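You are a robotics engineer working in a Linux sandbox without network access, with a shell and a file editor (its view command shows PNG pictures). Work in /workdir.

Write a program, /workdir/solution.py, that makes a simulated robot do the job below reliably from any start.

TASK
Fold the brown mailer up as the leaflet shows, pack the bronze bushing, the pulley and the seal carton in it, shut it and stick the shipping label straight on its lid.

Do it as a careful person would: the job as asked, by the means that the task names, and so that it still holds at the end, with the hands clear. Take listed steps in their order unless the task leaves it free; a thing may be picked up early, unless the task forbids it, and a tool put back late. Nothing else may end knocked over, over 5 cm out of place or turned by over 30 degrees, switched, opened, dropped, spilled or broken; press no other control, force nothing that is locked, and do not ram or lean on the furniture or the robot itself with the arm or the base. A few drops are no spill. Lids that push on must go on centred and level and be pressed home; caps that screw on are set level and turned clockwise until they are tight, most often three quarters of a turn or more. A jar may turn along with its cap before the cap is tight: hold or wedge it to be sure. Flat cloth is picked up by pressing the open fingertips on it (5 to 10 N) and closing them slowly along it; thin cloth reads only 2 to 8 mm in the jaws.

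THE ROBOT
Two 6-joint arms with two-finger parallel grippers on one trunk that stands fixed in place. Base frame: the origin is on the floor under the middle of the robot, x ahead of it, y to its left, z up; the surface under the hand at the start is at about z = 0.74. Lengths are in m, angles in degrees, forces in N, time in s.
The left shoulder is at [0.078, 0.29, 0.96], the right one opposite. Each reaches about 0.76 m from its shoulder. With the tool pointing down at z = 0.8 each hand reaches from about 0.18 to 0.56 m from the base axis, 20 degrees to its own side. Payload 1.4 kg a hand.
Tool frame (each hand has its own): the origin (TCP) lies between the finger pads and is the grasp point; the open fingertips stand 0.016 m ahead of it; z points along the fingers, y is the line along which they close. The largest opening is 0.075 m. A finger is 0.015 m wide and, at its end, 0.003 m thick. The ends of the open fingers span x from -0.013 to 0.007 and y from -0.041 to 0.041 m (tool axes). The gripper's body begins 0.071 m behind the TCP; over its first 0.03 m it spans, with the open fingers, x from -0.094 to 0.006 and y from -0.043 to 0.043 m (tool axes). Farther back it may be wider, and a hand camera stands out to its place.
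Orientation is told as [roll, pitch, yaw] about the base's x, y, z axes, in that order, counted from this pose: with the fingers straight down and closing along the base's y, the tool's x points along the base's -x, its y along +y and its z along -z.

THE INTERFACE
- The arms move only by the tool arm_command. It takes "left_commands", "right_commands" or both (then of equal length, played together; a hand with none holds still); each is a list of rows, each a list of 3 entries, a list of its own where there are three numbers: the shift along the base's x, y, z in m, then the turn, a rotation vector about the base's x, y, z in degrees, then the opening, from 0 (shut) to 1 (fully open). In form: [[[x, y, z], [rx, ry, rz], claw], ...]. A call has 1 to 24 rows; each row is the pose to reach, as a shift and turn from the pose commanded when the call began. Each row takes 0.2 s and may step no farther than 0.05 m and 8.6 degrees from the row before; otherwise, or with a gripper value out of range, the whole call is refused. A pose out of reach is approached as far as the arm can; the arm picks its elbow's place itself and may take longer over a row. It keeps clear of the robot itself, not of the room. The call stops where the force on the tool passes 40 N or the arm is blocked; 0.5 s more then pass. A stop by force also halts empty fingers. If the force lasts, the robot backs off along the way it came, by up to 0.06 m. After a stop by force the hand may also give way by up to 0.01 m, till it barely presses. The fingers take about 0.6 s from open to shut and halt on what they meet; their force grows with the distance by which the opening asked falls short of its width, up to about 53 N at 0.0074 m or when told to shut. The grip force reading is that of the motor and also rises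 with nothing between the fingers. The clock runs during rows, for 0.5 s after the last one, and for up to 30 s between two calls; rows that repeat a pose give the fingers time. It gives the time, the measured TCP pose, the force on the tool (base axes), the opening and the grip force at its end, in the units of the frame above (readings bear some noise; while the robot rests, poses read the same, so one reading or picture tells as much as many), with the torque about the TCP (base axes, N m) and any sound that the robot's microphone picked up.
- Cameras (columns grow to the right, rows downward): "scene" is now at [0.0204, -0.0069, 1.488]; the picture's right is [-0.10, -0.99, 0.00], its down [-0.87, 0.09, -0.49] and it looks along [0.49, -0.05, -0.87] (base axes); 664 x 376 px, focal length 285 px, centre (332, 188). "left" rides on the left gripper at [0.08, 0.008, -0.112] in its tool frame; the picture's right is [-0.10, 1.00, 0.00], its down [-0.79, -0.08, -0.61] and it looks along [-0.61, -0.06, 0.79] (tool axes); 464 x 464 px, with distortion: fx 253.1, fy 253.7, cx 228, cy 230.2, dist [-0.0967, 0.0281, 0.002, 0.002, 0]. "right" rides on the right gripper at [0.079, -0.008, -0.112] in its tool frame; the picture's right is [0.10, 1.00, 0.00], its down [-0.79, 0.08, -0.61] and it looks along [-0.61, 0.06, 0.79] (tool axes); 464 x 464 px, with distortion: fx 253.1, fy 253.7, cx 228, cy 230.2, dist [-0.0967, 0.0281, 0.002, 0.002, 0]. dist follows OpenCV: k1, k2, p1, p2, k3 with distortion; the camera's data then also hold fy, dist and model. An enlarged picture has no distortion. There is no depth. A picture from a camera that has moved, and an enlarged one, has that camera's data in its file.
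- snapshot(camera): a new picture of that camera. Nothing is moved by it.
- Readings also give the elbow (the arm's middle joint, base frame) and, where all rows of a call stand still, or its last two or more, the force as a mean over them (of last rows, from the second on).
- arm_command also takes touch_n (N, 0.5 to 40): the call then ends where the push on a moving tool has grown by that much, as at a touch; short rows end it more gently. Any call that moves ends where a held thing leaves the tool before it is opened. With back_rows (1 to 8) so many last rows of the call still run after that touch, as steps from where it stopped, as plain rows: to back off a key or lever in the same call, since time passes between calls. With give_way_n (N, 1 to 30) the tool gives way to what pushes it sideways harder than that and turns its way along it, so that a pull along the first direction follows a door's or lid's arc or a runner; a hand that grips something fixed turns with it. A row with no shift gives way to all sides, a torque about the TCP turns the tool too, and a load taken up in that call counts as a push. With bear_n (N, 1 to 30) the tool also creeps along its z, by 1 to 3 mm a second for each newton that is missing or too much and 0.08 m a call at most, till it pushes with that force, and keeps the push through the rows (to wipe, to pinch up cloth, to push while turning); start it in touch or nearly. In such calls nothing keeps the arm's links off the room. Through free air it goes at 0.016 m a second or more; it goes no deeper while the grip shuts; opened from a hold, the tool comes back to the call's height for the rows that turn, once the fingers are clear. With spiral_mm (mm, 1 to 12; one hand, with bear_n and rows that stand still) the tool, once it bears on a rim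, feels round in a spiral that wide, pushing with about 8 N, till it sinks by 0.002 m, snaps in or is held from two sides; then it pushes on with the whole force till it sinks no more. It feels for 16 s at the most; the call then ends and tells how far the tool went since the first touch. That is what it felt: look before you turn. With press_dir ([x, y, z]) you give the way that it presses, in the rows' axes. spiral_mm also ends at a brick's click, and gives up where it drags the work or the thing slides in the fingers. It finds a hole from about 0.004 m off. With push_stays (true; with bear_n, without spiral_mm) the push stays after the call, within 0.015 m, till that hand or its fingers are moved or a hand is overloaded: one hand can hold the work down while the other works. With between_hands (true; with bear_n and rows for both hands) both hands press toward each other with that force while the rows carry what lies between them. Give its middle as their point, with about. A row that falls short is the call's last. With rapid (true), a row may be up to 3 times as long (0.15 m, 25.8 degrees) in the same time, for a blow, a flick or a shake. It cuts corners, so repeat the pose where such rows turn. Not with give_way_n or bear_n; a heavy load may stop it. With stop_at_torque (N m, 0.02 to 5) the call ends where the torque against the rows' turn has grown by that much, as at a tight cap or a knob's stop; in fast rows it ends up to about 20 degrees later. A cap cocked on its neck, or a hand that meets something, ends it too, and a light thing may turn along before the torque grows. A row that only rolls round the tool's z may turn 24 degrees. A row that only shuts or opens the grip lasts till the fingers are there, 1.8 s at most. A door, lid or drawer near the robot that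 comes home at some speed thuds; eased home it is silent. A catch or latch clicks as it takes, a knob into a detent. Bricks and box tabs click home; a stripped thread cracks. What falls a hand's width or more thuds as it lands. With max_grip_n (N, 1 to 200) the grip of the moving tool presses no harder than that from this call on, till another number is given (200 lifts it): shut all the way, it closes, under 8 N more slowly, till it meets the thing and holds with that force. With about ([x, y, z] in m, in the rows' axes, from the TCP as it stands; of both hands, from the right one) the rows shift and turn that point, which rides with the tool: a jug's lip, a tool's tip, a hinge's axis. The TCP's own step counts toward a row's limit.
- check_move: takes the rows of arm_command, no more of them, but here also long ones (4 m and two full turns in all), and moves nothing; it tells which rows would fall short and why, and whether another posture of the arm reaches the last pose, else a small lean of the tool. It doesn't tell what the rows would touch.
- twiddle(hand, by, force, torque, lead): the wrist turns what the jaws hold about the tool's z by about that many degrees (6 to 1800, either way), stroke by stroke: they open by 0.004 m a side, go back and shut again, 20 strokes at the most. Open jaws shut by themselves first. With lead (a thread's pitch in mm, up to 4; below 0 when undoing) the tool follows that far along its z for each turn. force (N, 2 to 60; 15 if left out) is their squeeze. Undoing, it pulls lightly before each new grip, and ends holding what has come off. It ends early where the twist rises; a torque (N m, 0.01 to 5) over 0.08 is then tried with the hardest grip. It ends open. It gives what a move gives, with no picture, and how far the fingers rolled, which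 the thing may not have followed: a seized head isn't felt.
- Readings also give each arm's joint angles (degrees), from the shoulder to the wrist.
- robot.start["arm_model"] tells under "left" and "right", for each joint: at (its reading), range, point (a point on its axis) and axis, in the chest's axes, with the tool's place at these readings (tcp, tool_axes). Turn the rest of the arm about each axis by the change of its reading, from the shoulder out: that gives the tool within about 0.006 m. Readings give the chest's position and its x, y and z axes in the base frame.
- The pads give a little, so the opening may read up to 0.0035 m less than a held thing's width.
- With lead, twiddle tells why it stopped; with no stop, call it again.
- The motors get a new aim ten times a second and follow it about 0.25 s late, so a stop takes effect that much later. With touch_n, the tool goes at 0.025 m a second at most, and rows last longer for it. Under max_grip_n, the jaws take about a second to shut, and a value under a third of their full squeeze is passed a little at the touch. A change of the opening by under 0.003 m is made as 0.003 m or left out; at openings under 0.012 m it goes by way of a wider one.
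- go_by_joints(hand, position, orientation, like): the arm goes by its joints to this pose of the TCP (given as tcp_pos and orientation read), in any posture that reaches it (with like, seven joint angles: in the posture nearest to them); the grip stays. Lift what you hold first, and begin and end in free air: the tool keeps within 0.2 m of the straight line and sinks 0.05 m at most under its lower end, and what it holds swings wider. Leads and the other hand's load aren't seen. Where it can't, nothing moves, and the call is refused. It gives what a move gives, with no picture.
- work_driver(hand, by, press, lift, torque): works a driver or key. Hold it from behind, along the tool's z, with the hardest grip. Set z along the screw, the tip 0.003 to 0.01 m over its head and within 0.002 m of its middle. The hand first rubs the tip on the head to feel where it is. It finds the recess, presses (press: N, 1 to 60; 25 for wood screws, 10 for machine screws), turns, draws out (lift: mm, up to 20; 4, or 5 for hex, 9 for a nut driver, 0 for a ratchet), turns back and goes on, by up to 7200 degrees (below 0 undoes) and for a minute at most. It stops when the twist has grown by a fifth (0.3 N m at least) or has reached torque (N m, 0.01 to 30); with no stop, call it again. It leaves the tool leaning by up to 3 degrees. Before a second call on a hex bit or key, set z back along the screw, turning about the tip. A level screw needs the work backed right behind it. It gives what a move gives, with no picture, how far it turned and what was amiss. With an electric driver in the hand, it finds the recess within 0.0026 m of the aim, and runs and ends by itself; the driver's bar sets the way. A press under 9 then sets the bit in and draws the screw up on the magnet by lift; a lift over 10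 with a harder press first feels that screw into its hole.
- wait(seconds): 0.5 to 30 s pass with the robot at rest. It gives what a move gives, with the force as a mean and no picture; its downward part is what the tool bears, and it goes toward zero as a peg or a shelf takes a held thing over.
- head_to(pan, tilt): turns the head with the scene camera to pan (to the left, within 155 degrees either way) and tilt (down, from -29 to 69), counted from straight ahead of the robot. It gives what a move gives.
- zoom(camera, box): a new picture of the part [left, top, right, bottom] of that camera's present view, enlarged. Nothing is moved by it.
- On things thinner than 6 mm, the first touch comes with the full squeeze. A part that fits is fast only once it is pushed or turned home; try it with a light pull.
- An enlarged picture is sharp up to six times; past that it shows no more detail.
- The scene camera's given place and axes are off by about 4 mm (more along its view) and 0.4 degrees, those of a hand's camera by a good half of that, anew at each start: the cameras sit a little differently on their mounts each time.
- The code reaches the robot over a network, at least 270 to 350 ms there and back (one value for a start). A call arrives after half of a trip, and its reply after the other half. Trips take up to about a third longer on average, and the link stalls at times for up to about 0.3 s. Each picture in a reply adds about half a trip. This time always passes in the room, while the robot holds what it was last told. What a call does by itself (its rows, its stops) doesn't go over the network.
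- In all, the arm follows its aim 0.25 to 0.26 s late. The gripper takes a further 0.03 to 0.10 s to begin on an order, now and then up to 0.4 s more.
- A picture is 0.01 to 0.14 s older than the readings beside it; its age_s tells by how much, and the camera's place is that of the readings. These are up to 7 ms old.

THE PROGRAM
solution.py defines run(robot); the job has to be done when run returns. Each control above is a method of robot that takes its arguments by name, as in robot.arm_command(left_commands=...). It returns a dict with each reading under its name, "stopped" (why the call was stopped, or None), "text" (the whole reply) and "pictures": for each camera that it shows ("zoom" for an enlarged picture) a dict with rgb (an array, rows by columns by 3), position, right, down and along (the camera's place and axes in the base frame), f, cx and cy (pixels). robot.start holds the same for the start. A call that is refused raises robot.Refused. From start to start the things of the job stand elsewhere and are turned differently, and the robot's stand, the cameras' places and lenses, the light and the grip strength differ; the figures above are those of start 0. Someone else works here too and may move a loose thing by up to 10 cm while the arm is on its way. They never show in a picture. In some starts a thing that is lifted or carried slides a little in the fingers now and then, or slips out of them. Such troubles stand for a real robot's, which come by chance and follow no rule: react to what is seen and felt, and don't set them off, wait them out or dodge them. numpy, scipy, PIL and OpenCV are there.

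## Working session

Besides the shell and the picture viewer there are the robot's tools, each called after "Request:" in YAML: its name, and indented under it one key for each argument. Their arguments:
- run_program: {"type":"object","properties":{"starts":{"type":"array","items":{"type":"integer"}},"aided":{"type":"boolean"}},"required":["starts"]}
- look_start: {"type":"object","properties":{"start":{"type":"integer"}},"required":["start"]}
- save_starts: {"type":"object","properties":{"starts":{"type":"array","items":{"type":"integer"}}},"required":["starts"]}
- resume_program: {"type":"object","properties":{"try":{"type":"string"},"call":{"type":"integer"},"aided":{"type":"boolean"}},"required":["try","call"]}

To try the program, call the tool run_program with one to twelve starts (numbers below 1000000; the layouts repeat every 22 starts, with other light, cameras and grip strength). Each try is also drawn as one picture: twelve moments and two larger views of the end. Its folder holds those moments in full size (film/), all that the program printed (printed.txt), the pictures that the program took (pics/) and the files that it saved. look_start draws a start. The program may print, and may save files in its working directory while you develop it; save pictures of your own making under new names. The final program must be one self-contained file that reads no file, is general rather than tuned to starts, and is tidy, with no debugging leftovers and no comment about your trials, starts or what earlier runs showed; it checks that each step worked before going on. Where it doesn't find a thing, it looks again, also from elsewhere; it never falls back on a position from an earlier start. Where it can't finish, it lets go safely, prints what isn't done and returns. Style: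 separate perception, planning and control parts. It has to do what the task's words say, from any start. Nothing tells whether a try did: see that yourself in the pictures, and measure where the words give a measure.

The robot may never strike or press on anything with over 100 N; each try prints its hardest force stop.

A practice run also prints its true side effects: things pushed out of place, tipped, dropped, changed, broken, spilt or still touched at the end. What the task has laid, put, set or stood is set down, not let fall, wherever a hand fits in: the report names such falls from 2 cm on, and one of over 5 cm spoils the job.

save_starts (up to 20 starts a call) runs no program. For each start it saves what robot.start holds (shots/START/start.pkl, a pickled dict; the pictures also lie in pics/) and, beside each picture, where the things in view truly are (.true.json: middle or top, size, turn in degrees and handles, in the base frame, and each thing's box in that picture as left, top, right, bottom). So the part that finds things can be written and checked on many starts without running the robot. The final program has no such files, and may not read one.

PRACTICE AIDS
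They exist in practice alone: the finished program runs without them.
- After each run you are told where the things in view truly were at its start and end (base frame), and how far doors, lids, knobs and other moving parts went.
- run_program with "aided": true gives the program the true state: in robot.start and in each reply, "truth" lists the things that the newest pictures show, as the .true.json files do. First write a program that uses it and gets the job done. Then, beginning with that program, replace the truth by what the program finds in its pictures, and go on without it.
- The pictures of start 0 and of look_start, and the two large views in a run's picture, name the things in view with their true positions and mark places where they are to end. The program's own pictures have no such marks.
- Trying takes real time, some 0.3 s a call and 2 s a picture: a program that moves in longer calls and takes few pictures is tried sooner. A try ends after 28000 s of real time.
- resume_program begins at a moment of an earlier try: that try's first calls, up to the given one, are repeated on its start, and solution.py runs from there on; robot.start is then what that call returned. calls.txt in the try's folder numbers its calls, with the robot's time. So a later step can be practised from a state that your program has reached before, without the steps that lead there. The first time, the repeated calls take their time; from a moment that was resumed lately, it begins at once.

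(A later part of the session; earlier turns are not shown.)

View /workdir/tmp/a.png

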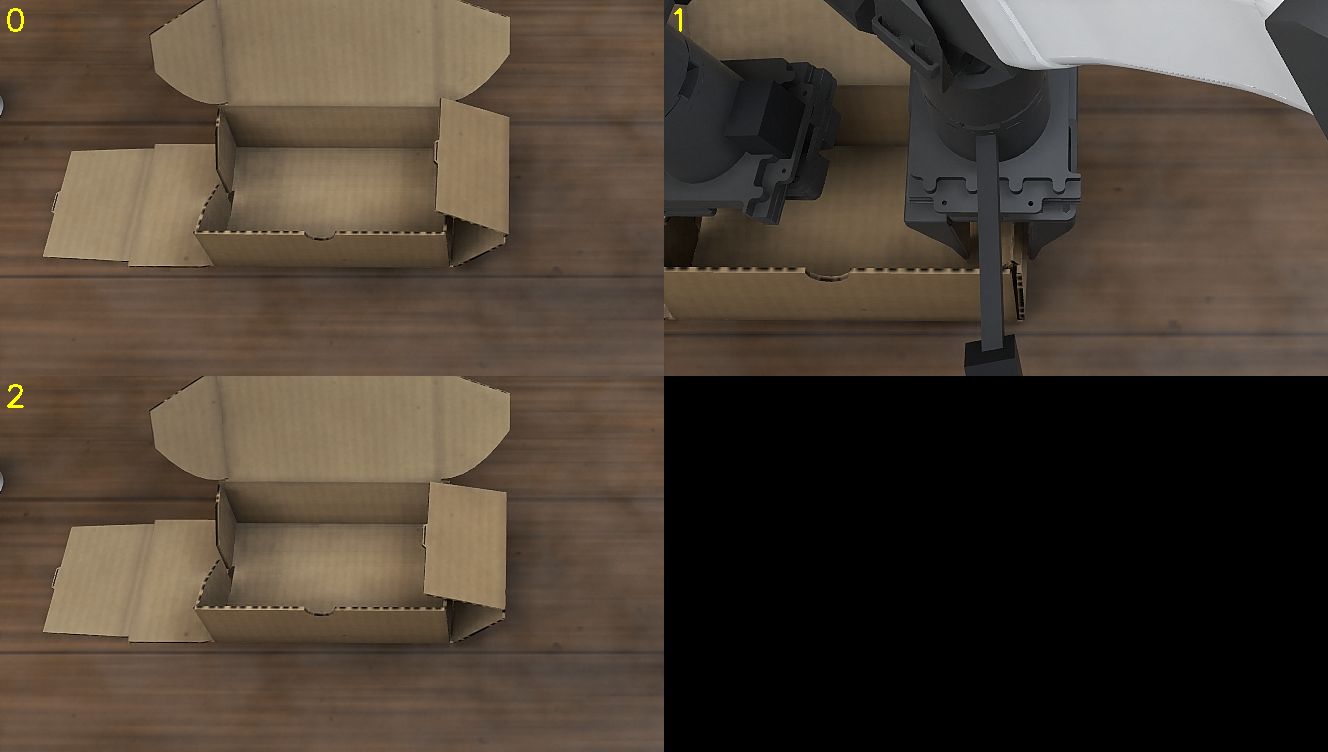

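```bash
cd /workdir && cat src/10_base.py && sed -n 198,262p dev/x.py
```

```text
"""Fold the mailer, pack it, shut it and label it."""
from typing import NamedTuple

import cv2
import numpy as np
from scipy.ndimage import map_coordinates
from scipy.optimize import minimize
from scipy.spatial.distance import cdist
from scipy.spatial.transform import Rotation

# ======================================================================================
# Geometry
# ======================================================================================

DEG = np.pi / 180
MM = 1e-3
TABLE_Z = 0.74
UP = np.array([0.0, 0.0, 1.0])
HANDS = ("left", "right")


class Failure(Exception):
    """A step of the job could not be done."""


def sin(degrees):
    return np.sin(degrees * DEG)


def cos(degrees):
    return np.cos(degrees * DEG)


def wrap(degrees):
    return (degrees + 180) % 360 - 180


def unit(vector):
    vector = np.array(vector, float)
    return vector / np.linalg.norm(vector)


def exp_rot(rotation_vector):
    return cv2.Rodrigues(np.array(rotation_vector, float))[0]


def log_rot(matrix):
    return Rotation.from_matrix(matrix).as_rotvec()


def turn(axis, degrees):
    return exp_rot(unit(axis) * degrees * DEG)


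def tool_axes(along, camera_side):
    """Axes of a tool whose fingers point along one direction, its camera toward another."""
    z = unit(along)
    x = unit(np.array(camera_side, float) - z * (z @ camera_side))
    return np.column_stack([x, np.cross(z, x), z])


def other(hand):
    return "right" if hand == "left" else "left"


# ======================================================================================
# The mailer: flat panels joined by creases
#
# Its own frame lies under the middle of the bottom: X to the right, Y toward the lid.
# ======================================================================================

CARD = 2.8 * MM
BOTTOM_X, BOTTOM_Y = 93.2, 51.7  # half sizes of the bottom, crease to crease, in mm


class Panel:
    def __init__(self, parent, pivot, axis, outline, mirror=(1, 1), slots=()):
        scale = np.array(mirror) * MM
        self.parent = parent
        self.pivot = np.r_[pivot * scale, CARD / 2]
        self.axis = np.array([axis[0] * mirror[1], axis[1] * mirror[0], 0.0])
        self.outline = np.array(outline) * scale
        self.slots = [np.array(slot) * scale for slot in slots]
        hull = cv2.convexHull((self.outline / MM).astype(np.float32))[:, 0] * MM
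        self.hull_normals = outward_normals(hull)
        self.hull_offsets = (self.hull_normals * hull).sum(1)

    def depth_inside(self, points):
        """How far points of the flat blank lie inside this panel (negative outside)."""
        return (self.hull_offsets - points @ self.hull_normals.T).min(-1)


def outward_normals(polygon):
    sides = np.roll(polygon, -1, 0) - polygon
    normals = sides[:, ::-1] * [1, -1] / np.linalg.norm(sides, axis=1)[:, None]
    return normals * np.sign((normals * (polygon - polygon.mean(0))).sum())


def symmetric(half, mirror=(-1, 1)):
    return list(half) + [(x * mirror[0], y * mirror[1]) for x, y in half[::-1]]


def make_panels():
    slots = [[(s * x, y) for x, y in symmetric([(85, 10.8), (89.7, 10.8)], (1, -1))] for s in (1, -1)]
    wall = [(91.2, 51.7), (91.2, 114.6)]
    notch = [(11, 114.6), (9.5, 109.1), (5.5, 105.1)]
    tuck = [(78, 214.2), (78, 249), (75, 260), (67, 268.5), (56, 271.8)]
    ear = [(90, 55), (134.5, 55), (138.3, 59), (138.3, 97), (114, 111.3), (90, 113.3)]
    wing = [(82, 117.7), (94, 119.5), (107, 127), (120.5, 138.7), (136.7, 159.5), (136.7, 189.5), (82, 208.6)]
    outer = symmetric([(93.2, 51.7), (99, 53.3), (157.7, 53.3)], (1, -1))
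    top = symmetric([(156.3, 49.2), (163, 49.2)], (1, -1))
    inner = symmetric([(163, 49.2), (225.6, 46.2)], (1, -1))
    along_x, along_y = (1, 0), (0, -1)
    panels = {
        "bottom": Panel(None, (0, 0), along_x, symmetric([(93.2, -51.7), (93.2, 51.7)]), slots=slots),
        "front wall": Panel("bottom", (0, 51.7), along_x, symmetric(wall + notch), (1, -1)),
        "back wall": Panel("bottom", (0, 51.7), along_x, symmetric(wall)),
        "lid": Panel("back wall", (0, 114.6), along_x, symmetric([(83.3, 114.6), (83.3, 215.3)])),
        "tuck flap": Panel("lid", (0, 214.2), along_x, symmetric(tuck)),
    }
    for side, s in (("left", -1), ("right", 1)):
        panels[side + " front ear"] = Panel("front wall", (90, 0), along_y, ear, (s, -1))
        panels[side + " back ear"] = Panel("back wall", (90, 0), along_y, ear, (s, 1))
        panels[side + " outer wall"] = Panel("bottom", (93.2, 0), along_y, outer, (s, 1))
        panels[side + " wall top"] = Panel(side + " outer wall", (156.3, 0), along_y, top, (s, 1))
        panels[side + " inner wall"] = Panel(side + " wall top", (163, 0), along_y, inner, (s, 1))
        panels[side + " lid wing"] = Panel("lid", (82, 0), along_y, wing, (s, 1))
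    return panels


PANELS = make_panels()
NAMES = list(PANELS)
CREASES = NAMES[1:]


def lineage(name):
    """The creases that move a panel."""
    return [] if name == "bottom" else lineage(PANELS[name].parent) + [name]


MOVED_BY = np.array([[crease in lineage(name) for crease in CREASES] for name in NAMES], float)


def sample_cut_edges(step=4 * MM):
    """Points on the cut edges of the flat blank: panel numbers, places, outward normals."""
    samples = []
    for number, (name, panel) in enumerate(PANELS.items()):
        joined = [p for n, p in PANELS.items() if p.parent == name or n == panel.parent]
        for polygon, sign in [(panel.outline, 1)] + [(slot, -1) for slot in panel.slots]:
            normals = sign * outward_normals(polygon)
            for a, b, normal in zip(polygon, np.roll(polygon, -1, 0), normals):
                count = int(np.linalg.norm(b - a) / step)
                for point in a + np.outer((np.arange(count) + 0.5) / max(count, 1), b - a):
                    if sign < 0 or all(p.depth_inside(point + normal * MM) < -0.3 * MM for p in joined):
                        samples.append((number, np.r_[point, CARD / 2], np.r_[normal, 0]))
    return [np.array(column) for column in zip(*samples)]


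EDGE_PANEL, EDGE_POINT, EDGE_NORMAL = sample_cut_edges()


class Mailer:
    """The mailer at one place with given fold angles."""

    def __init__(self, placement, angles):
        self.placement, self.origin = np.array(placement), np.array(placement[:3], float)
        self.yaw = wrap(placement[5] / DEG)
        self.axes = turn(UP, self.yaw)
        self.angles = dict(zip(CREASES, np.array(angles) / DEG))
        frames = {"bottom": (self.axes @ exp_rot([*placement[3:5], 0]), self.origin)}
        for name, angle in zip(CREASES, angles):
            panel = PANELS[name]
            rotation, shift = frames[panel.parent]
            fold = exp_rot(panel.axis * angle)
            frames[name] = (rotation @ fold, rotation @ (panel.pivot - fold @ panel.pivot) + shift)
        self.frames = frames
        self.rotations = np.array([frames[name][0] for name in NAMES])
        self.shifts = np.array([frames[name][1] for name in NAMES])

    def folded(self, angles):
        """The same mailer with some creases at other angles."""
        return Mailer(self.placement, [angles.get(name, self.angles[name]) * DEG for name in CREASES])

    def at(self, x, y, z):
        """A place given in mm in the mailer's frame."""
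        return self.origin + self.axes @ [x * MM, y * MM, z * MM]

    def way(self, x, y, z):
        """A direction given in the mailer's frame."""
        return self.axes @ np.array([x, y, z], float)

    def tool(self, wrist_side, camera_side):
        """Axes of a tool whose wrist and camera lie in these directions from its fingertips."""
        return tool_axes(-self.way(*wrist_side), self.way(*camera_side))

    def on_panel(self, name, x, y, z=0.0):
        """Where a place of the flat blank (in mm, z from the card's middle) is now."""
        rotation, shift = self.frames[name]
        return rotation @ [x * MM, y * MM, z * MM + CARD / 2] + shift

    def face(self, name):
        """The normal of a panel's inner face, which is the way it goes when folded."""
        return self.frames[name][0][:, 2]

    def distance(self, points, names=NAMES):
        """How far points are from the card."""
        nearest = np.full(points.shape[:-1], np.inf)
        for name in names:
            rotation, shift = self.frames[name]
            local = (points - shift) @ rotation
            height = np.abs(local[..., 2] - CARD / 2) - CARD / 2
            near = height < np.minimum(nearest, 0.06)
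            beside = np.maximum(-PANELS[name].depth_inside(local[near][:, :2]), 0)
            nearest[near] = np.minimum(nearest[near], np.hypot(beside, np.maximum(height[near], 0)))
        return nearest

    def pierced(self, starts, ends, names=NAMES):
        """How deep straight rods go through the card."""
        deepest = np.zeros(starts.shape[:-1])
        for name in names:
            rotation, shift = self.frames[name]
            a, b = (starts - shift) @ rotation, (ends - shift) @ rotation
            through = (a[..., 2] - CARD / 2) * (b[..., 2] - CARD / 2) < 0
            a, b = a[through] - [0, 0, CARD / 2], b[through] - [0, 0, CARD / 2]
            crossing = a + (b - a) * (a[:, 2:] / (a[:, 2:] - b[:, 2:]))
            depth = np.minimum(PANELS[name].depth_inside(crossing[:, :2]), np.minimum(np.abs(a[:, 2]), np.abs(b[:, 2])))
            deepest[through] = np.maximum(deepest[through], depth)
        return deepest

    def first_hit(self, eye, targets, skip=None):
        """For rays from the eye through the targets: the nearest panel and its distance (1 = target)."""
        nearest, hit = np.full(len(targets), np.inf), np.full(len(targets), -1)
        for number, name in enumerate(NAMES):
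            rotation, shift = self.frames[name]
            start, rays = (eye - shift) @ rotation, (targets - eye) @ rotation
            face = CARD if start[2] > CARD / 2 else 0.0
            reach = (face - start[2]) / np.where(np.abs(rays[:, 2]) < 1e-9, 1e-9, rays[:, 2])
            inside = PANELS[name].depth_inside(start[:2] + reach[:, None] * rays[:, :2]) > 0
            closer = inside & (reach > 0) & (reach < nearest) & (number != skip)
            nearest[closer], hit[closer] = reach[closer], number
        return hit, nearest

def chain(side,o,t,i): return {side+' outer wall':o,side+' wall top':t,side+' inner wall':i}
def roll_plan(job, side, h, others, y=-22):
    P=job.planner; M=job.mailer; sx=-1 if side=='left' else 1; name=side+' inner wall'; i0=M.angles[name]
    edge=163+62.6*cos(i0); inward=M.way(-sx,0,0); start=Touch(M.at(sx*(edge+10),y,7),[M],inward)
    T=coming(start,0.05)[::2]+[start]
    T+=[Touch(M.at(sx*(edge-np.interp(i0,[12,25],[5,13])),y,7),[M.folded(chain(side,0,0,i0+8))],inward)]
    S=[(6,2,i0+8),(14,4,i0+10),(24,7,30),(36,11,30),(48,15,30),(60,20,30),(70,24,30),(80,28,31),(88,33,33)]
    for k,(o,t,i) in enumerate(S):
        c=touch_on(M,name,(sx*np.interp(o,[6,60],[208,203]),y),chain(side,o,t,i),0.5)
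        T.append(c._replace(mailers=[M.folded(chain(side,o,t,i+np.interp(o,[6,40],[20,0])))]))
    T[:7]=[t._replace(attitudes=ATTITUDES[ATTITUDES[:,:,2]@inward>sin(30)]) for t in T[:7]]
    if M.angles[side+' outer wall']>25:
        o0,t0=M.angles[side+' outer wall'],M.angles[side+' wall top']
        T=[touch_on(M,name,(sx*203,y),chain(side,o,t0,i0),0.5) for o in np.linspace(o0,88,9)]
        start=T[0]._replace(place=T[0].place-0.012*T[0].toward,force=0); T=coming(start,0.05)[::2]+[start,T[0]]+T
    A=np.array([M.tool((0,-sin(l),cos(l)),(0,cam,0)) for l in (0,7,14) for cam in (-1,1)])
    end=M.folded(chain(side,90,90,90)); ok=P.costs(h,np.tile(M.at(sx*90,y,24),(len(A),1)),A,0.016,[end],others)[0]
    T[-1]=T[-1]._replace(attitudes=A[ok<ok.min()+2])
    c,aims=P.stroke(h,T,others); log('roll',c,ok.min()); return c,aims
def roll(job, side, F=15, y=-22, grip=25):
    rig=job.rig; P=job.planner; M=job.mailer; h=side; o=other(h); sx=-1 if side=='left' else 1
    c,aims=roll_plan(job,side,h,idle(job,o),y); tell(job,aims[2::3]+aims[-1:]); A=aims[-1].axes
    def jaws(xi,z,xo): return Aim(M.at(sx*(xi+xo)/2,y,z),A,(xo-xi)*MM)
    x0,_,z0=M.axes.T@(aims[-1].tip-M.origin)/MM*[sx,1,1]
    over=[jaws(x0,z0,x0+w) for w in (10,20,30,40,50,60,70)]
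    down=[jaws(88+40*cos(a),64+40*sin(a),xo) for a,xo in ((max(170,180-(z0-70)*1.4),116),(185,116),(200,116),(215,114),(230,110),(245,104))]
    c,hold=P.hold(o,[M.at(-sx*x,v,2.8) for x in (60,) for v in (-15,15)],F,[M],P.swept(h,aims+over+down)); log('hold',c); tell(job,[hold]); job.hold_down(o,hold,F)
    job.travel(h,aims[0]); rig.move(h,aims[1]); rig.approach(h,aims[2]); show(h); mark('entry')
    rig.move(h,aims[3],step=8*MM,hold=1); ang(); show(h)
    for part in (aims[4:5],aims[5:7],aims[7:10],aims[10:]): rig.move(h,*part,step=12*MM,hold=1); ang(); show(h)
    if 'DRY' not in globals() and now(side+' outer wall')<60: raise Failure('slipped')
    rig.move(h,*over,hold=2); ang('open'); show(h); peek(sx*80,0,50,.1); mark('open')
    for part in (down[:2],down[2:4],down[4:]): rig.move(h,*part,step=6*MM,hold=1); ang(); show(h)
    peek(sx*80,0,50,.1); mark('down')
    rig.move(h,jaws(80,24,100),step=4*MM,hold=1); ang(); show(h)
    r=rig.move(h,Aim(width=0.0),hold=8,max_grip_n=grip); ang('shut'); show(h); mark('shut')
    rig.move(h,Aim(push=-12*UP),hold=3); ang('pushed'); show(h); rig.move(h,Aim())
    rig.move(h,Aim(width=0.035),hold=2,max_grip_n=200); ang('opened'); rig.move(h,jaws(72,95,107)); ang(); true_folds(job); job.let_go(o)
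def reroll(job, side, F=15, y=-22, grip=25):
    rig=job.rig; P=job.planner; M=job.mailer; h=side; o=other(h); sx=-1 if side=='left' else 1; o0=M.angles[side+' outer wall']
    A=M.tool((0,-sin(10),cos(10)),(0,-1,0))
    def jaws(xi,z,xo): return Aim(M.at(sx*(xi+xo)/2,y,z),A,(xo-xi)*MM)
    def hook(x,z,tilt,w):
        R=turn(M.way(0,sx,0),tilt)@A; return Aim(finger_aim(M.at(sx*x,y,z),R,w*MM,M.way(sx,0,0)),R,w*MM)
    up=[hook(93.2+54*cos(a)+4*sin(a),1.4+54*sin(a)-4*cos(a),42,75) for a in np.linspace(o0-12,90,6)]
    over=[hook(97,z,t,w) for z,t,w in ((54,30,68),(53,20,60),(50,10,55),(46,0,50))]
    down=[jaws(88+40*cos(a),64+40*sin(a),xo) for a,xo in ((215,99),(230,100),(245,102))]
    start=up[0]._replace(tip=up[0].tip-0.05*up[0].axes[:,2]+0.02*UP)
    c,hold=P.hold(o,[M.at(-sx*x,v,2.8) for x in (60,) for v in (-15,15)],F,[M],P.swept(h,up+over+down)); log('hold',c); tell(job,[hold]); job.hold_down(o,hold,F)
    job.travel(h,start); rig.approach(h,up[0]); show(h); ang()
    for part in (up[1:4],up[4:],over[:2],over[2:],down[:1],down[1:]): rig.move(h,*part,step=6*MM,hold=1); ang(); show(h)
    peek(sx*80,0,50,.1); mark('down')
    rig.move(h,jaws(80,24,100),step=4*MM,hold=1); ang(); show(h)
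    r=rig.move(h,Aim(width=0.0),hold=8,max_grip_n=grip); ang('shut'); show(h); mark('shut')
    for f in (8,16,26): rig.move(h,Aim(push=-f*UP),hold=3); ang('pushed'); show(h)
    rig.move(h,Aim()); rig.move(h,Aim(width=0.035),hold=2,max_grip_n=200); ang('opened'); rig.move(h,jaws(72,95,107)); ang(); true_folds(job); job.let_go(o)
```

```bash
cd /workdir && sed -n 1,62p dev/x.py && sed -n 166,197p dev/x.py && cat dev/e19.py
```

```text
def finger_aim(place, axes, width, side):
    "middle of the fingertips when the finger on the given side has its pad's tip at a place"
    return place - axes[:, 1] * np.sign(axes[:, 1] @ side) * width / 2
def reach_to(job, hand, tip, axes, width=0.0, up=0.08):
    job.rig.swing({hand: Aim(tip + up * UP, axes, width)})
def press(job, hand, tip, axes, force, up=0.08):
    rig = job.rig
    reach_to(job, hand, tip, axes, None if False else 0.0, up); rig.move(hand, Aim(tip + 6 * MM * UP), hold=2); rig.settle(hand)
    rig.move(hand, Aim(tip), Aim(push=-force * UP), step=3 * MM, hold=1)
def let_go(job, hand, up=0.08, away=None):
    aim = job.rig.arms[hand].aim(); job.rig.move(hand, Aim(), Aim(aim.tip + (up * UP if away is None else away)))
def pinch_lift(job, hand, hinge, out, length, cam, tilt=42, pitch=0, grip=12, force=22, gap=7):
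    rig, M = job.rig, job.mailer; o = M.way(*out, 0); axis = np.cross(o, UP); w0 = min(JAW_SPAN, (length + 2 * gap) * MM)
    place = M.at(*hinge, 2.8) - o * (w0 - length * MM) / 2
    base = leaning(M.way(*cam, 0), pitch, M.way(*cam, 0))
    def at(a, w, p, **k): R = turn(axis, a) @ base; return Aim(finger_aim(p, R, w, -o), R, **k)
    rig.swing({hand: at(-3, w0, place + 0.07 * UP, width=w0)})
    rig.move(hand, at(-3, w0, place + 0.006 * UP), hold=2); rig.settle(hand); show(hand, 'hover')
    down = -force * UP
    rig.move(hand, at(-3, w0, place), Aim(push=down), step=3 * MM, hold=1); show(hand, 'pressed')
    rig.move(hand, Aim(width=0.02, push=down), hold=6, max_grip_n=grip); w = rig.arms[hand].width; place = place + o * (w0 - w) / 2; show(hand, 'pinched')
    rig.move(hand, *[at(a, w, place, push=down) for a in np.linspace(0, tilt, 8)], spin=4, hold=2); ang('lifted'); show(hand)
    peek(hinge[0], hinge[1], 20, 0.12)
    rig.move(hand, Aim(width=JAW_SPAN, push=down), hold=1, max_grip_n=200)
    rig.move(hand, at(tilt, w, place + 0.01 * UP), at(10, w, place + 0.07 * UP)); ang('rest')
def relook(job, shift=0.008, r=0.26, **folds):
    job.belief.expect_place(shift, 3)
    for k, (a, s) in folds.items(): job.belief.expect_fold(k.replace('_', ' '), s, a)
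    return job.eyes.update([peek(0, 40, 30, r)], reaches=(12, 8, 5, 3, 2))
def true_place(job, off=(0.009, 0.001)):
    m = Dev.truth['brown mailer']; job.belief.mean[[0, 1, 5]] = m['centre'][0] + off[0], m['centre'][1] + off[1], m['yaw'] * DEG; return job.mailer
def now(name): return Dev.now.get(name, np.nan)
def true_things(job):
    b = []
    for n in ('bronze bushing', 'pulley', 'seal carton'):
        b.append(np.r_[Dev.truth[n]['centre'][:2], TABLE_Z, 0.03])
    f = Dev.truth['label feeder']; R = turn(UP, f['yaw'])
    for x in (-.04, 0, .04):
        for y in (-.07, -.04, 0, .04): b.append(np.r_[R @ [x, y, 0] + np.r_[f['centre'][:2], TABLE_Z + 0.052], 0.03])
    job.planner.things = np.array(b)
def set_folds(job, **k):
    for n, a in k.items(): job.belief.expect_fold(n.replace('_', ' '), 2, a)
def true_folds(job):
    for n, a in Dev.now.items():
        if n in CREASES: job.belief.expect_fold(n, 1.0, a)
def tell(job, aims, tag=''):
    M = job.mailer
    for a in aims:
        w = -M.axes.T @ a.axes[:, 2]; c = M.axes.T @ a.axes[:, 0]
        log('     ', tag, (M.axes.T @ (a.tip - M.origin) * 1e3).round(), 'lean %.0f to %.0f' % (np.degrees(np.arccos(w[2])), np.degrees(np.arctan2(w[1], w[0]))), 'cam', c)
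def wait(job, s):
    if 'DRY' not in globals(): job.rig.take(job.rig.robot.wait(seconds=s))
def arc_touches(M, crease, spot, angles, moment, also=lambda a: {}):
    P = PANELS[crease]; r = abs(np.cross(P.axis, np.r_[spot, 0] * MM - P.pivot)[2]); out = []
    for a in angles:
        m = M.folded({crease: a, **also(a)})
        out.append(Touch(m.on_panel(crease, *spot, -1.4), [m], m.face(crease), moment(a) / r))
    return out
def touch_on(M, name, spot, folds, force=0):
    m = M.folded(folds); return Touch(m.on_panel(name, *spot, -1.4), [m], m.face(name), force)
def home(job):
    for h in HANDS: job.travel(h, ready_aim(h))
def moved(M, xy, yaw):
    p=M.placement.copy(); p[:2]=xy; p[5]=yaw*DEG; return Mailer(p,[M.angles[n]*DEG for n in CREASES])
def shift_box(job, xy, yaw, hands=HANDS):
    rig=job.rig; P=job.planner; M=job.mailer.folded({'front wall':90}); sw=wrap(yaw-M.yaw); n=max(2,int(abs(sw)/10)+2)
    Ms=[moved(M,M.origin[:2]+s*(np.array(xy)-M.origin[:2]),M.yaw+s*sw) for s in np.linspace(0,1,n)]; opts=[]
    for h in hands:
        G=[(x,cam,lean) for x in (-40,-25,25,40) for cam in (-1,1) for lean in (-35,-20,0,20,35)]
        c=np.max([P.costs(h,np.array([m.at(x,-51.7,40) for x,_,_ in G]),np.array([m.tool((sin(l),0,cos(l)),(cam,0,0)) for _,cam,l in G]),0.04,[m],idle(job,other(h)))[0] for m in Ms],0)
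        opts.append((c.min(),h,G[c.argmin()]))
    c,h,(x,cam,l)=min(opts); log('shift',c,h,x,cam,l)
    aims=[Aim(m.at(x,-51.7,40),m.tool((sin(l),0,cos(l)),(cam,0,0))) for m in Ms]
    job.travel(h,Aim(aims[0].tip-0.05*aims[0].axes[:,2],aims[0].axes,0.04)); rig.approach(h,aims[0]); show(h)
    rig.move(h,Aim(width=0.0),hold=8,max_grip_n=15); show(h); ang('gripped')
    rig.move(h,*[a._replace(tip=a.tip+0.004*UP) for a in aims],aims[-1],hold=2); show(h); ang('moved')
    job.belief.expect_place(0.005,2,xy,yaw); set_folds(job,front_wall=88)
    rig.move(h,Aim(width=0.04),hold=2,max_grip_n=200); rig.move(h,Aim(aims[-1].tip-0.06*aims[-1].axes[:,2])); ang('free'); return h
def plan_pinch(job, crease, spots, out, length, tilts, hands=HANDS, force=22):
    P=job.planner; M=job.mailer; o=M.way(*out,0); axis=np.cross(o,UP); w=length*MM; opts=[]
    for h in hands:
        G=[(s,cam,p) for s in spots for cam in (-1,1) for p in range(-30,46,10)]
        base=np.array([leaning(cam*axis,p,cam*axis) for _,cam,p in G]); places=np.array([M.at(*s,2.8) for s,_,_ in G])
        def cost(a):
            R=turn(axis,a)@base; tips=places+(turn(axis,a)@o)*w/2+0.004*UP
            c,q=P.costs(h,tips,R,w+0.004,[M.folded({crease:a-3})],idle(job,other(h)))
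            return c+[strain(CHAINS[h],j,-force*UP) if v<100 else 0 for v,j in zip(c,q)]
        c0=np.maximum(cost(0),cost(20))+np.array([(p/30)**2 for _,_,p in G])
        for t in tilts:
            c=np.maximum(c0,cost(t))+(max(tilts)-t)/6; opts.append((round(c.min(),1),h,t,G[c.argmin()]))
    return sorted(opts)
def pinch_auto(job, crease, spots, out, length, tilts=(36,44,52), hands=HANDS, force=22):
    c,h,t,(s,cam,p)=plan_pinch(job,crease,spots,out,length,tilts,hands,force)[0]; log('pinch',c,h,t,s,cam,p)
    pinch_lift(job,h,s,out,length,cam*np.cross([*out,0],UP)[:2],tilt=t,pitch=p,force=force); job.belief.expect_fold(crease,4,0.5*(t-6)); return h
def exp(job):
    front_wall(job)
```

```bash
cd /workdir && cat src/50_rig.py src/62_strokes.py src/70_steps.py src/60_plans.py
```

```text
# ======================================================================================
# Control: moving the fingertips to true poses with soft arms
# ======================================================================================

NO_PUSH = np.zeros(3)
ROWS_PER_CALL = 24


class Stopped(Failure):
    """The robot ended a move early."""


class Aim(NamedTuple):
    """A waypoint of the fingertips' middle. What is None stays as it was; a push must be repeated."""
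    tip: np.ndarray = None
    axes: np.ndarray = None
    width: float = None
    push: np.ndarray = NO_PUSH


class Row(NamedTuple):
    """One step of an arm: the joint readings wanted and the command that brings them about."""
    wanted: np.ndarray
    command: np.ndarray
    width: float
    push: np.ndarray
    sliding: np.ndarray  # which way each joint last slid, -1 to 1


class Arm:
    def __init__(self, hand, belief, reply):
        self.hand, self.chain, self.belief = hand, CHAINS[hand], belief
        self.read(reply)
        self.row = Row(self.joints, self.joints, min(self.width, JAW_SPAN), NO_PUSH, np.zeros(6))

    def read(self, reply):
        self.joints = np.delete(reply[self.hand + "_joint angles"], 2) * DEG
        self.width = reply[self.hand + "_gripper_width"]
        self.force = np.array(reply[self.hand + "_contact_force"])

    def stay_here(self):
        self.row = Row(self.joints, self.joints, self.row.width, NO_PUSH, np.zeros(6))

    def errors(self, joints, push):
        """True joint angles less those read, while the fingertips push with a force."""
        bending = self.belief.mean[FLEX[self.hand]] * self.chain.push_torques(joints, push)
        return self.belief.joint_errors(self.hand, joints) - bending

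    def pose_at(self, joints, push=NO_PUSH):
        tip, axes = self.chain.tip(joints + self.errors(joints, push))
        return tip + self.belief.mean[BASE_SHIFT[self.hand]], axes

    def pose(self):
        """Where the fingertips are."""
        return self.pose_at(self.joints, self.row.push)

    def aim(self):
        """Where the fingertips were last sent."""
        return Aim(*self.pose_at(self.row.wanted, self.row.push), self.row.width, self.row.push)

    def postures(self, tips, axes):
        """About the joint readings for many poses at once."""
        return self.chain.solve(tips - self.belief.mean[BASE_SHIFT[self.hand]], axes) - self.belief.mean[OFFSETS[self.hand]]

    def joints_for(self, tip, axes, push=NO_PUSH):
        """The joint readings at which the fingertips truly have a pose, or None."""
        true = self.chain.solve(tip - self.belief.mean[BASE_SHIFT[self.hand]], axes)
        if np.isnan(true).any():
            return None
        joints = true - self.errors(true - self.errors(true, push), push)
        return joints if self.chain.margin(joints) > 0 else None

    def balls(self, joints=None, width=None):
        """The room that the arm takes up, now or at other readings."""
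        joints, width = self.joints if joints is None else joints, self.width if width is None else width
        return self.chain.balls(joints + self.errors(joints, NO_PUSH), width) + np.r_[self.belief.mean[BASE_SHIFT[self.hand]], 0]

    def row_after(self, last, wanted, width, push):
        sliding = np.clip(last.sliding + (wanted - last.wanted) / (0.25 * DEG), -1, 1)
        command = wanted + sliding * self.chain.friction(wanted) + self.chain.push_torques(wanted, push) / SERVO_STIFFNESS
        return Row(wanted, command, width, push, sliding)

    def line(self, last, start, end, count):
        """Rows along a straight line between two aims."""
        rows, swing = [], log_rot(end.axes @ start.axes.T)
        for share in np.arange(1, count + 1) / count:
            tip, push = start.tip + share * (end.tip - start.tip), start.push + share * (end.push - start.push)
            wanted = self.joints_for(tip, exp_rot(share * swing) @ start.axes, push)
            if wanted is None:
                raise Failure(f"the {self.hand} hand cannot reach {np.round(tip, 3)}")
            last = self.row_after(last, wanted, start.width + share * (end.width - start.width), push)
            rows.append(last)
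        return rows

    def sweep(self, last, wanted, width):
        """Rows along a straight line of the joints."""
        first, count = last, int(np.abs(wanted - last.wanted).max() / (6 * DEG)) + 1
        rows = []
        for share in np.arange(1, count + 1) / count:
            last = self.row_after(last, first.wanted + share * (wanted - first.wanted), width, NO_PUSH)
            rows.append(last)
        return rows

    def miss(self):
        """From the fingertips to their aim, along the tool's axes."""
        tip, axes = self.pose()
        return (self.aim().tip - tip) @ axes

    def correction(self):
        """A row that takes out, with the wrist, what the sticking of the joints has left across the tool."""
        row, change = self.row, np.zeros(6)
        slopes = self.chain.tip_slopes(self.joints)[3:5] @ self.pose()[1][:, :2]
        change[3:5] = np.linalg.solve(slopes @ slopes.T + 1e-4 * np.eye(2), slopes @ self.miss()[:2])
        moved = np.abs(change) > 0.15 * DEG
        onward = moved & (change * row.sliding > 0)
        command = np.where(onward, row.command + change, row.command)
        command = np.where(moved & ~onward, self.joints + change + np.sign(change) * self.chain.friction(self.joints), command)
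        return row._replace(command=command, sliding=np.where(moved, np.sign(change), row.sliding))

    def step_between(self, first, second):
        """The shift and turn (degrees) of the commanded TCP from one row to another."""
        (start, start_axes), (end, end_axes) = (self.chain.forward(row.command)[:2] for row in (first, second))
        return end - start, log_rot(end_axes @ start_axes.T) / DEG


class Rig:
    """The robot's controls, in true poses."""

    def __init__(self, robot, belief):
        self.robot = robot
        self.arms = {hand: Arm(hand, belief, robot.start) for hand in HANDS}

    def take(self, reply):
        for arm in self.arms.values():
            arm.read(reply)
        return reply

    def play(self, rows, hold=0, **options):
        """Run rows for one or both hands, then rest for some more."""
        count = max(map(len, rows.values())) + hold
        padded = [self.led(hand_rows + hand_rows[-1:] * (count - len(hand_rows))) for hand_rows in rows.values()]
        arms = [self.arms[hand] for hand in rows]
        steps = self.shortened(arms, zip(*padded))
        for first in range(0, len(steps), ROWS_PER_CALL):
            part = steps[first:first + ROWS_PER_CALL]
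            commands = {
                arm.hand + "_commands": [
                    [*(v.tolist() for v in arm.step_between(arm.row, row)), float(np.clip(row.width / JAW_SPAN, 0, 1))]
                    for row in arm_rows
                ]
                for arm, arm_rows in zip(arms, zip(*part))
            }
            reply = self.take(self.robot.arm_command(**commands, **options))
            for arm, row in zip(arms, part[-1]):
                arm.row = row
            trouble = reply["stopped"] or next((f"{key}: {reply[key]}" for key in reply if "reach" in key), None)
            if trouble:
                for arm in arms:
                    arm.stay_here()
                raise Stopped(trouble)
        return reply

    @staticmethod
    def led(rows):
        """The same rows with the slow wrist joints commanded a little early."""
        return [a._replace(command=a.command + WRIST_DELAY * (b.wanted - a.wanted)) for a, b in zip(rows, rows[1:] + rows[-1:])]

    @staticmethod
    def shortened(arms, steps):
        """The same steps, with those divided that are longer than the robot allows."""
        result, last = [], [arm.row for arm in arms]
        for step in steps:
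            sizes = [arm.step_between(a, b) for arm, a, b in zip(arms, last, step)]
            count = 1 + int(max(max(np.linalg.norm(shift) / 0.046, np.linalg.norm(swing) / 8.0) for shift, swing in sizes))
            for share in np.arange(1, count + 1) / count:
                result.append([b._replace(command=a.command + share * (b.command - a.command)) for a, b in zip(last, step)])
            last = step
        return result

    def move_together(self, paths, step=20 * MM, spin=5.0, hold=0, **options):
        """Lead the hands through equally many aims, in straight lines of at most step and spin a row."""
        starts = {hand: self.arms[hand].aim() for hand in paths}
        rows = {hand: [self.arms[hand].row] for hand in paths}
        for aims in zip(*paths.values()):
            ends, count = {}, 1
            for (hand, start), aim in zip(starts.items(), aims):
                end = ends[hand] = Aim(*(old if new is None else new for old, new in zip(start, aim)))
                count = max(count, np.linalg.norm(end.tip - start.tip) / step, np.linalg.norm(end.push - start.push) / 4,
                            np.linalg.norm(log_rot(end.axes @ start.axes.T)) / DEG / spin)
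            for hand in paths:
                rows[hand] += self.arms[hand].line(rows[hand][-1], starts[hand], ends[hand], int(np.ceil(count - 0.01)))
            starts = ends
        return self.play({hand: rows[hand][1:] for hand in paths}, hold, **options)

    def move(self, hand, *aims, **options):
        return self.move_together({hand: aims}, **options)

    def approach(self, hand, aim):
        """Go to an aim next to something, slowly at the last, and settle there."""
        way = aim.tip - self.arms[hand].aim().tip
        if np.linalg.norm(way) > 0.02:
            self.move(hand, aim._replace(tip=aim.tip - 0.015 * unit(way)))
        self.move(hand, aim, step=5 * MM, hold=2)
        self.settle(hand)

    def swing(self, goals, hold=0):
        """Take hands through free air to far-off aims, joint by joint."""
        rows = {}
        for hand, aim in goals.items():
            arm = self.arms[hand]
            wanted = arm.joints_for(aim.tip, aim.axes)
            if wanted is None:
                raise Failure(f"the {hand} hand cannot reach {np.round(aim.tip, 3)}")
            rows[hand] = arm.sweep(arm.row, wanted, arm.row.width if aim.width is None else aim.width)
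        self.play(rows, hold)

    def settle(self, *hands, within=1.2 * MM, tries=3):
        """Work hands that hang free closer to their aims."""
        for _ in range(tries):
            arms = [self.arms[hand] for hand in hands]
            rows = {arm.hand: [arm.correction()] for arm in arms if np.linalg.norm(arm.miss()[:2]) > within}
            if not rows:
                return
            self.play(rows, hold=1)

    def view(self, name, box=None):
        """A new picture of a camera, or of a part of its field."""
        if box is None:
            picture = self.robot.snapshot(camera=name)["pictures"][name]
        else:
            picture = self.robot.zoom(camera=name, box=[int(round(side)) for side in box])["pictures"]["zoom"]
        return View(name, picture, {hand: arm.joints for hand, arm in self.arms.items()},
                    {hand: arm.width for hand, arm in self.arms.items()})

    def turn_head(self, pan, tilt):
        self.take(self.robot.head_to(pan=pan, tilt=tilt))


class Touch(NamedTuple):
    """A waypoint of a stroke of the shut fingertips, which leaves the tool's attitude to the planner."""
    place: np.ndarray
    mailers: list  # the shapes that the mailer may have by then
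    toward: np.ndarray = NO_PUSH  # the way in which the fingertips face the card
    force: float = 0.0
    back: float = 0.0  # how far the tool is drawn back along its length
    attitudes: np.ndarray = None  # the only tool axes allowed


def sample_attitudes(count=110, steepest=72):
    """Tool axes spread evenly over all leans and rolls."""
    leans = np.degrees(np.arccos(np.linspace(1, cos(steepest), count)))
    return np.array([
        leaning((cos(137.5 * n), sin(137.5 * n)), lean, (cos(roll), sin(roll)))
        for n, lean in enumerate(leans) for roll in range(0, 360, 18)
    ])


ATTITUDES = sample_attitudes()
NEARBY_TURNS = Rotation.from_rotvec(np.random.default_rng(0).normal(0, 5 * DEG, (200, 3))).as_matrix()


def tips_for(touch, axes):
    """The fingertips' middle when their leading corner is at a touch's place."""
    lead = np.tanh(3 * touch.toward @ axes)
    corner = np.stack([1.5 + 5.5 * lead[..., 0], 3 * lead[..., 1], np.full(lead.shape[:-1], touch.back / MM)], -1) * MM
    return touch.place - (axes @ corner[..., None])[..., 0]


def shortfall(room, scale):
    """A cost that grows with the room that is missing, at the worst place and at all of them."""
    missing = (np.minimum(room, 0) / scale) ** 2
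    return 0.7 * missing.max(-1) + 0.3 * missing.sum(-1)


def padded(balls):
    """Balls of an arm, grown by their share of the gap that the two arms keep."""
    return np.concatenate([balls[..., :3], balls[..., 3:] + np.minimum(balls[..., 3:], 0.02)], -1)


def room_to_body(balls):
    """How far balls keep from the plate on which the arms stand."""
    return np.maximum(balls[..., 0] - 0.18, balls[..., 2] - 0.895) - balls[..., 3]


def strain(chain, joints, push):
    """The cost of a push: the soft joints have to be commanded far beyond their posture."""
    bend = chain.push_torques(joints, push) / SERVO_STIFFNESS
    commanded = chain.balls(joints + bend, 0.0)[:-12]
    return ((np.linalg.norm(bend) / (15 * DEG)) ** 2 + shortfall(room_to_body(commanded) + 10 * MM, 3 * MM)
            + (max(4 - chain.margin(joints + bend), 0) / 1.5) ** 2)


class Planner:
    """Finds attitudes and ways that keep an arm within its reach and off everything that it is not to touch."""

    def __init__(self, arms):
        self.arms = arms
        self.things = np.array([[0.0, 0.0, 0.0, 0.0]])  # balls that fill what stands on the table

    def costs(self, hand, tips, axes, width, mailers, others=None):
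        """How bad poses are (under 1: good, over 20: unfit), and their joint readings."""
        arm = self.arms[hand]
        others = self.arms[other(hand)].balls() if others is None else others
        joints = arm.postures(tips, axes)
        margins = arm.chain.margin(joints)
        costs, fit = np.full(len(tips), np.inf), margins > 3
        if not fit.any():
            return costs, joints
        shape = hand_balls(width)
        spare = np.clip(0.12 * (-shape[:, 2] - 4 * MM), 0, 8 * MM)
        costs[fit] = (np.maximum(14 - margins[fit], 0) / 4) ** 2 + 0.5 * (1 + axes[fit, 2, 2])
        balls, links = carried(shape, tips[fit], axes[fit]), arm.chain.link_balls(joints[fit])
        numbers = np.flatnonzero(fit)

        def add(cost):
            """Add to the costs, and drop the poses that have become hopeless."""
            nonlocal numbers, balls, links
            costs[numbers] += cost
            keep = costs[numbers] < 40 + 2 * costs[numbers].min()
            costs[numbers[~keep]] += 1000
            numbers, balls, links = numbers[keep], balls[keep], links[keep]

        def forward():
            return np.concatenate([balls, links[:, :5]], 1)

        def large():
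            return np.concatenate([balls[:, shape[:, 3] > 5 * MM], links], 1)

        add(shortfall(balls[..., 2] - balls[..., 3] - 2 * spare - TABLE_Z, 3 * MM) + shortfall(room_to_body(forward()), 4 * MM)
            + shortfall(0.69 - large()[..., 0] - large()[..., 3], 5 * MM)
            + shortfall(np.linalg.norm(links[:, 5:, :3] - balls[:, -1:, :3], axis=2) - 0.085, 5 * MM))
        rods = [ends @ np.swapaxes(axes[numbers], 1, 2) + tips[numbers, None] for ends in hand_rods(width)]
        add(np.max([shortfall(-m.pierced(*rods), 1.5 * MM) for m in mailers], 0))
        spares = np.r_[spare, [8 * MM] * 5]
        add(np.max([shortfall(m.distance(forward()[..., :3]) - forward()[..., 3] - spares, 3 * MM) for m in mailers], 0))
        add(shortfall(gaps(padded(large()), padded(others[others[:, 3] > 5 * MM])), 6 * MM))
        add(shortfall(gaps(forward(), self.things) - 12 * MM, 3 * MM))
        return costs, joints

    def stroke(self, hand, touches, others=None, start=None):
        """The worst pose's cost and the aims of the best way through the touches."""
        total, postures, history = np.zeros(1), None if start is None else start[None], []
        for touch in touches:
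            axes = ATTITUDES if touch.attitudes is None else touch.attitudes
            tips = tips_for(touch, axes)
            costs, joints = self.costs(hand, tips, axes, 0.0, touch.mailers, others)
            best = np.argsort(costs)[:min(500, (costs < 1000).sum())]
            if len(best) == 0:
                return np.inf, []
            steps = np.zeros((1, len(best))) if postures is None else cdist(postures, joints[best]) / DEG
            steps = (steps / 22) ** 2 + (np.maximum(steps - 28, 0) / 4) ** 2
            ways = total[:, None] + steps
            total, postures = ways.min(0) + costs[best], joints[best]
            history.append((axes[best], ways.argmin(0), costs[best], tips[best], touch))
        aims, worst, index = [], 0.0, total.argmin()
        for axes, before, costs, tips, touch in history[::-1]:
            aims.insert(0, Aim(tips[index], axes[index], 0.0, touch.force * touch.toward))
            worst, index = max(worst, costs[index]), before[index]
        return worst, aims

    def swept(self, hand, aims):
        """The larger balls that an arm fills on its way through aims."""
        arm = self.arms[hand]
        balls = np.vstack([arm.balls(arm.postures(aim.tip, aim.axes), aim.width) for aim in aims])
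        return balls[balls[:, 3] > 5 * MM]

    def hold(self, hand, places, force, mailers, others):
        """Cost and aim of the best way to hold the card down at one of some places while the other arm works."""
        chain, options = CHAINS[hand], []

        def rate(place, axes, count):
            tips = tips_for(Touch(place, None, -UP), axes)
            costs, joints = self.costs(hand, tips, axes, 0.0, mailers, others)
            best = np.argsort(costs)[:min(count, (costs < 1000).sum())]
            costs = costs[best] + self.costs(hand, tips[best] - 0.04 * axes[best, :, 2], axes[best], 0.0, mailers[:1])[0]
            for cost, index in zip(costs, best):
                options.append((cost + strain(chain, joints[index], -force * UP), place, Aim(tips[index], axes[index], 0.0)))
            options.sort(key=lambda option: option[0])

        for place in places:
            rate(place, ATTITUDES[ATTITUDES[:, 2, 2] < -cos(52)], 30)
        for _, place, aim in options[:4]:
            rate(place, NEARBY_TURNS @ aim.axes, 10)
        return (options[0][0], options[0][2]) if options else (np.inf, None)

    def route(self, hand, aim, mailer):
        """Aims between which the arm can swing joint by joint from where it is to another aim."""
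        arm = self.arms[hand]
        here = arm.aim()._replace(push=NO_PUSH)

        def over(point, height):
            return point._replace(tip=np.r_[point.tip[:2], max(point.tip[2], TABLE_Z + height)])

        high = ready_aim(hand, aim.width)
        routes = [[aim]]
        for height in (0.12, 0.19, 0.26):
            routes += [[over(aim, height), aim], [over(here, height), aim], [over(here, height), over(aim, height), aim]]
        routes += [[high, aim], [over(here, 0.19), high, aim], [over(here, 0.19), high, over(aim, 0.19), aim]]
        best = (np.inf, [aim])
        for route in routes:
            corners = [arm.postures(point.tip, point.axes) for point in [here] + route]
            if min(map(arm.chain.margin, corners[1:])) > 3:
                joints = np.vstack([np.linspace(a, b, 10)[1:] for a, b in zip(corners, corners[1:])])[:-1]
                tips, axes = map(np.array, zip(*map(arm.pose_at, joints)))
                cost = self.costs(hand, tips - 8 * MM * UP, axes, max(aim.width, here.width), [mailer])[0].max()
                best = min(best, (cost, route), key=lambda option: option[0])
                if cost < 1:
                    break
        return best


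# ======================================================================================
# The job, step by step
# ======================================================================================


class Job:
    def __init__(self, robot):
        self.belief = Belief()
        self.rig = Rig(robot, self.belief)
        self.eyes = Eyes(self.rig, self.belief)
        self.planner = Planner(self.rig.arms)

    @property
    def mailer(self):
        return self.belief.mailer()

    def get_bearings(self):
        self.rig.swing({hand: rest_aim(hand) for hand in HANDS})
        _, centre, _ = search_flat_blank(self.belief, self.eyes.survey())
        if not self.eyes.find_flat_blank(np.r_[centre, TABLE_Z]):
            raise Failure("the flat mailer was not found")
        for hand in HANDS:
            self.rig.swing({hand: ready_aim(hand)})
            for aim in calibration_aims(self.rig.arms[hand], self.rig.arms[other(hand)], self.mailer, 6):
                self.rig.swing({hand: aim}, hold=3)
                self.eyes.calibrate_with(hand)
            self.rig.swing({hand: ready_aim(hand)})
            self.rig.swing({hand: rest_aim(hand)})

    def press_down(self, aims, force):
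        rig = self.rig
        rig.swing({hand: aim._replace(tip=aim.tip + 0.08 * UP) for hand, aim in aims.items()})
        rig.move_together({hand: [Aim(aim.tip + 0.008 * UP)] for hand, aim in aims.items()}, hold=1)
        rig.move_together({hand: [Aim(aim.tip), Aim(push=-force * UP)] for hand, aim in aims.items()}, step=5 * MM, hold=1)

    def lift_off(self, *hands):
        arms = [self.rig.arms[hand] for hand in hands]
        self.rig.move_together({
            arm.hand: [Aim(arm.pose()[0], push=arm.row.push * UP), Aim(), Aim(arm.pose()[0] + 0.08 * UP)] for arm in arms
        })

    def place_blank(self, middle, yaw, force=8.0):
        """Drag the flat blank with two fingertips till its middle lies at a place and it has a yaw."""

        def error():
            return np.r_[middle - self.mailer.at(*TURNING_POINT)[:2], 0], wrap(yaw - self.mailer.yaw)

        def arrived():
            return np.linalg.norm(error()[0]) < 0.012 and abs(error()[1]) < 4

        for _ in range(7):
            if arrived():
                return
            shift, swing = error()
            aims = drag_grips(self.mailer.on_panel("bottom", *TURNING_POINT[:2], 1.4), shift, np.clip(1.5 * swing, -65, 65))
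            self.press_down(aims, force)
            turned = 0.0
            for _ in range(3):
                shift, swing = error()
                swing = np.clip(swing, -70 - turned, 70 - turned)
                paths = drag_paths(aims, shift, swing, force)
                self.rig.move_together(paths, step=30 * MM, spin=8, hold=1)
                aims, turned = {hand: path[-1] for hand, path in paths.items()}, turned + swing
                self.eyes.find_flat_blank(np.r_[middle, TABLE_Z])
                if arrived() or abs(turned) > 65:
                    break
            self.lift_off(*HANDS)
            self.rig.swing({hand: ready_aim(hand) for hand in HANDS})
            self.eyes.find_flat_blank(np.r_[middle, TABLE_Z])
        raise Failure("the flat mailer could not be brought into place")

    def travel(self, hand, aim):
        cost, route = self.planner.route(hand, aim, self.mailer)
        log('    route', hand, len(route), round(cost, 1))
        for point in route:
            self.rig.swing({hand: point})

    def hold_down(self, hand, aim, force):
        back = -aim.axes[:, 2]
        self.travel(hand, aim._replace(tip=aim.tip + 0.05 * back + 0.02 * UP))
        self.rig.move(hand, Aim(aim.tip + 7 * MM * UP), hold=1)
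        self.rig.move(hand, Aim(aim.tip), Aim(push=-force * UP), step=4 * MM, hold=1)

    def let_go(self, hand):
        aim = self.rig.arms[hand].aim()
        self.rig.move(hand, Aim(), Aim(aim.tip + 8 * MM * UP), Aim(aim.tip - 0.06 * aim.axes[:, 2] + 0.02 * UP))


# ======================================================================================
# Planning
# ======================================================================================


def rest_aim(hand, width=0.0):
    """Out of the scene camera's way."""
    side = CHAINS[hand].side
    return Aim(np.array([0.26, 0.50 * side, 0.96]), turn(UP, 20 * side) @ DOWN, width)


def ready_aim(hand, width=0.0):
    return Aim(np.array([0.30, 0.32 * CHAINS[hand].side, 0.95]), DOWN, width)


def leaning(toward, lean, camera_side):
    """Axes of a tool whose wrist leans from the vertical toward a level direction."""
    level = unit([toward[0], toward[1], 0])
    return turn(np.cross(UP, level), lean) @ tool_axes(-UP, unit([camera_side[0], camera_side[1], 0]))


def free_sweep(arm, start, end, other_balls):
    """Whether an arm keeps off the other one and off whatever may stand on the table between two postures."""
    for joints in np.linspace(start, end, 8):
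        balls = arm.chain.balls(joints, 0.0)
        floor = TABLE_Z + np.where(balls[:, 1] < -0.04, 0.11, 0.05)
        if (balls[:, 2] - balls[:, 3] < floor).any() or balls[:, 0].max() > 0.64 or gap_between(balls, other_balls) < 0.05:
            return False
    return True


def calibration_aims(arm, other_arm, mailer, count):
    """Poses from which a hand's camera sees the flat blank, with the joints set as differently as may be."""
    random, options = np.random.default_rng(0), []
    other_balls = other_arm.chain.balls(other_arm.joints, other_arm.width)
    for _ in range(400):
        axes = leaning(random.normal(size=2), random.uniform(0, 55), random.normal(size=2))
        gaze = axes @ [-0.61, 0, 0.79]
        tip = mailer.at(0, 25, 0) - random.uniform(0.22, 0.36) * gaze + axes @ (FINGERTIP - HAND_CAMERA)
        joints = arm.joints_for(tip, axes) if gaze[2] < -0.6 and tip[2] > TABLE_Z + 0.06 else None
        if joints is not None and arm.chain.margin(joints) > 8 and free_sweep(arm, arm.joints, joints, other_balls):
            options.append((joints, Aim(tip, axes)))
    visited, aims = [arm.joints], []
    while options and len(aims) < count:
        novelty = [min(np.linalg.norm((joints - seen) * [1, 1, 1, 1, 1.5, 0.5]) for seen in visited) for joints, _ in options]
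        joints, aim = options.pop(int(np.argmax(novelty)))
        if free_sweep(arm, visited[-1], joints, other_balls):
            visited.append(joints)
            aims.append(aim)
    return aims


TURNING_POINT = np.array([0.0, 35.0, 0.0])  # the middle of the flat blank's outline, in mm


def drag_paths(aims, shift, swing, force):
    """Aims with which two fingertips pressed on the card turn it about their middle and shift it."""
    middle = np.mean([aim.tip for aim in aims.values()], axis=0)
    shares = np.linspace(0, 1, max(3, int(abs(swing) / 10) + 2))
    paths = {}
    for hand, aim in aims.items():
        tips = np.array([middle + share * shift + turn(UP, share * swing) @ (aim.tip - middle) for share in shares])
        drags = np.gradient(tips, axis=0)
        drags = 0.55 * force * drags / np.maximum(np.linalg.norm(drags, axis=1), 2 * MM)[:, None]
        paths[hand] = [
            Aim(tip, turn(UP, share * swing) @ aim.axes, 0.0, drag - force * UP)
            for share, tip, drag in zip(shares, tips, drags)
        ]
    return paths


def drag_grips(pivot, shift, swing):
    """Where and how the two fingertips are set on the flat blank for a drag."""
    across = turn(UP, -swing / 2) @ [0, 0.1, 0]
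    aims = {"left": Aim(pivot + across, DOWN), "right": Aim(pivot - across, DOWN)}
    for hand, path in drag_paths(aims, shift, swing, 0.0).items():
        to_base = CHAINS[hand].base - np.array([aim.tip for aim in path])
        lean = np.interp(np.linalg.norm(to_base, axis=1).max(), [0.40, 0.62], [12, 42])
        aims[hand] = Aim(aims[hand].tip, turn(UP, -swing / 2) @ leaning(to_base.mean(0), lean, to_base.mean(0)), 0.0)
    return aims
```

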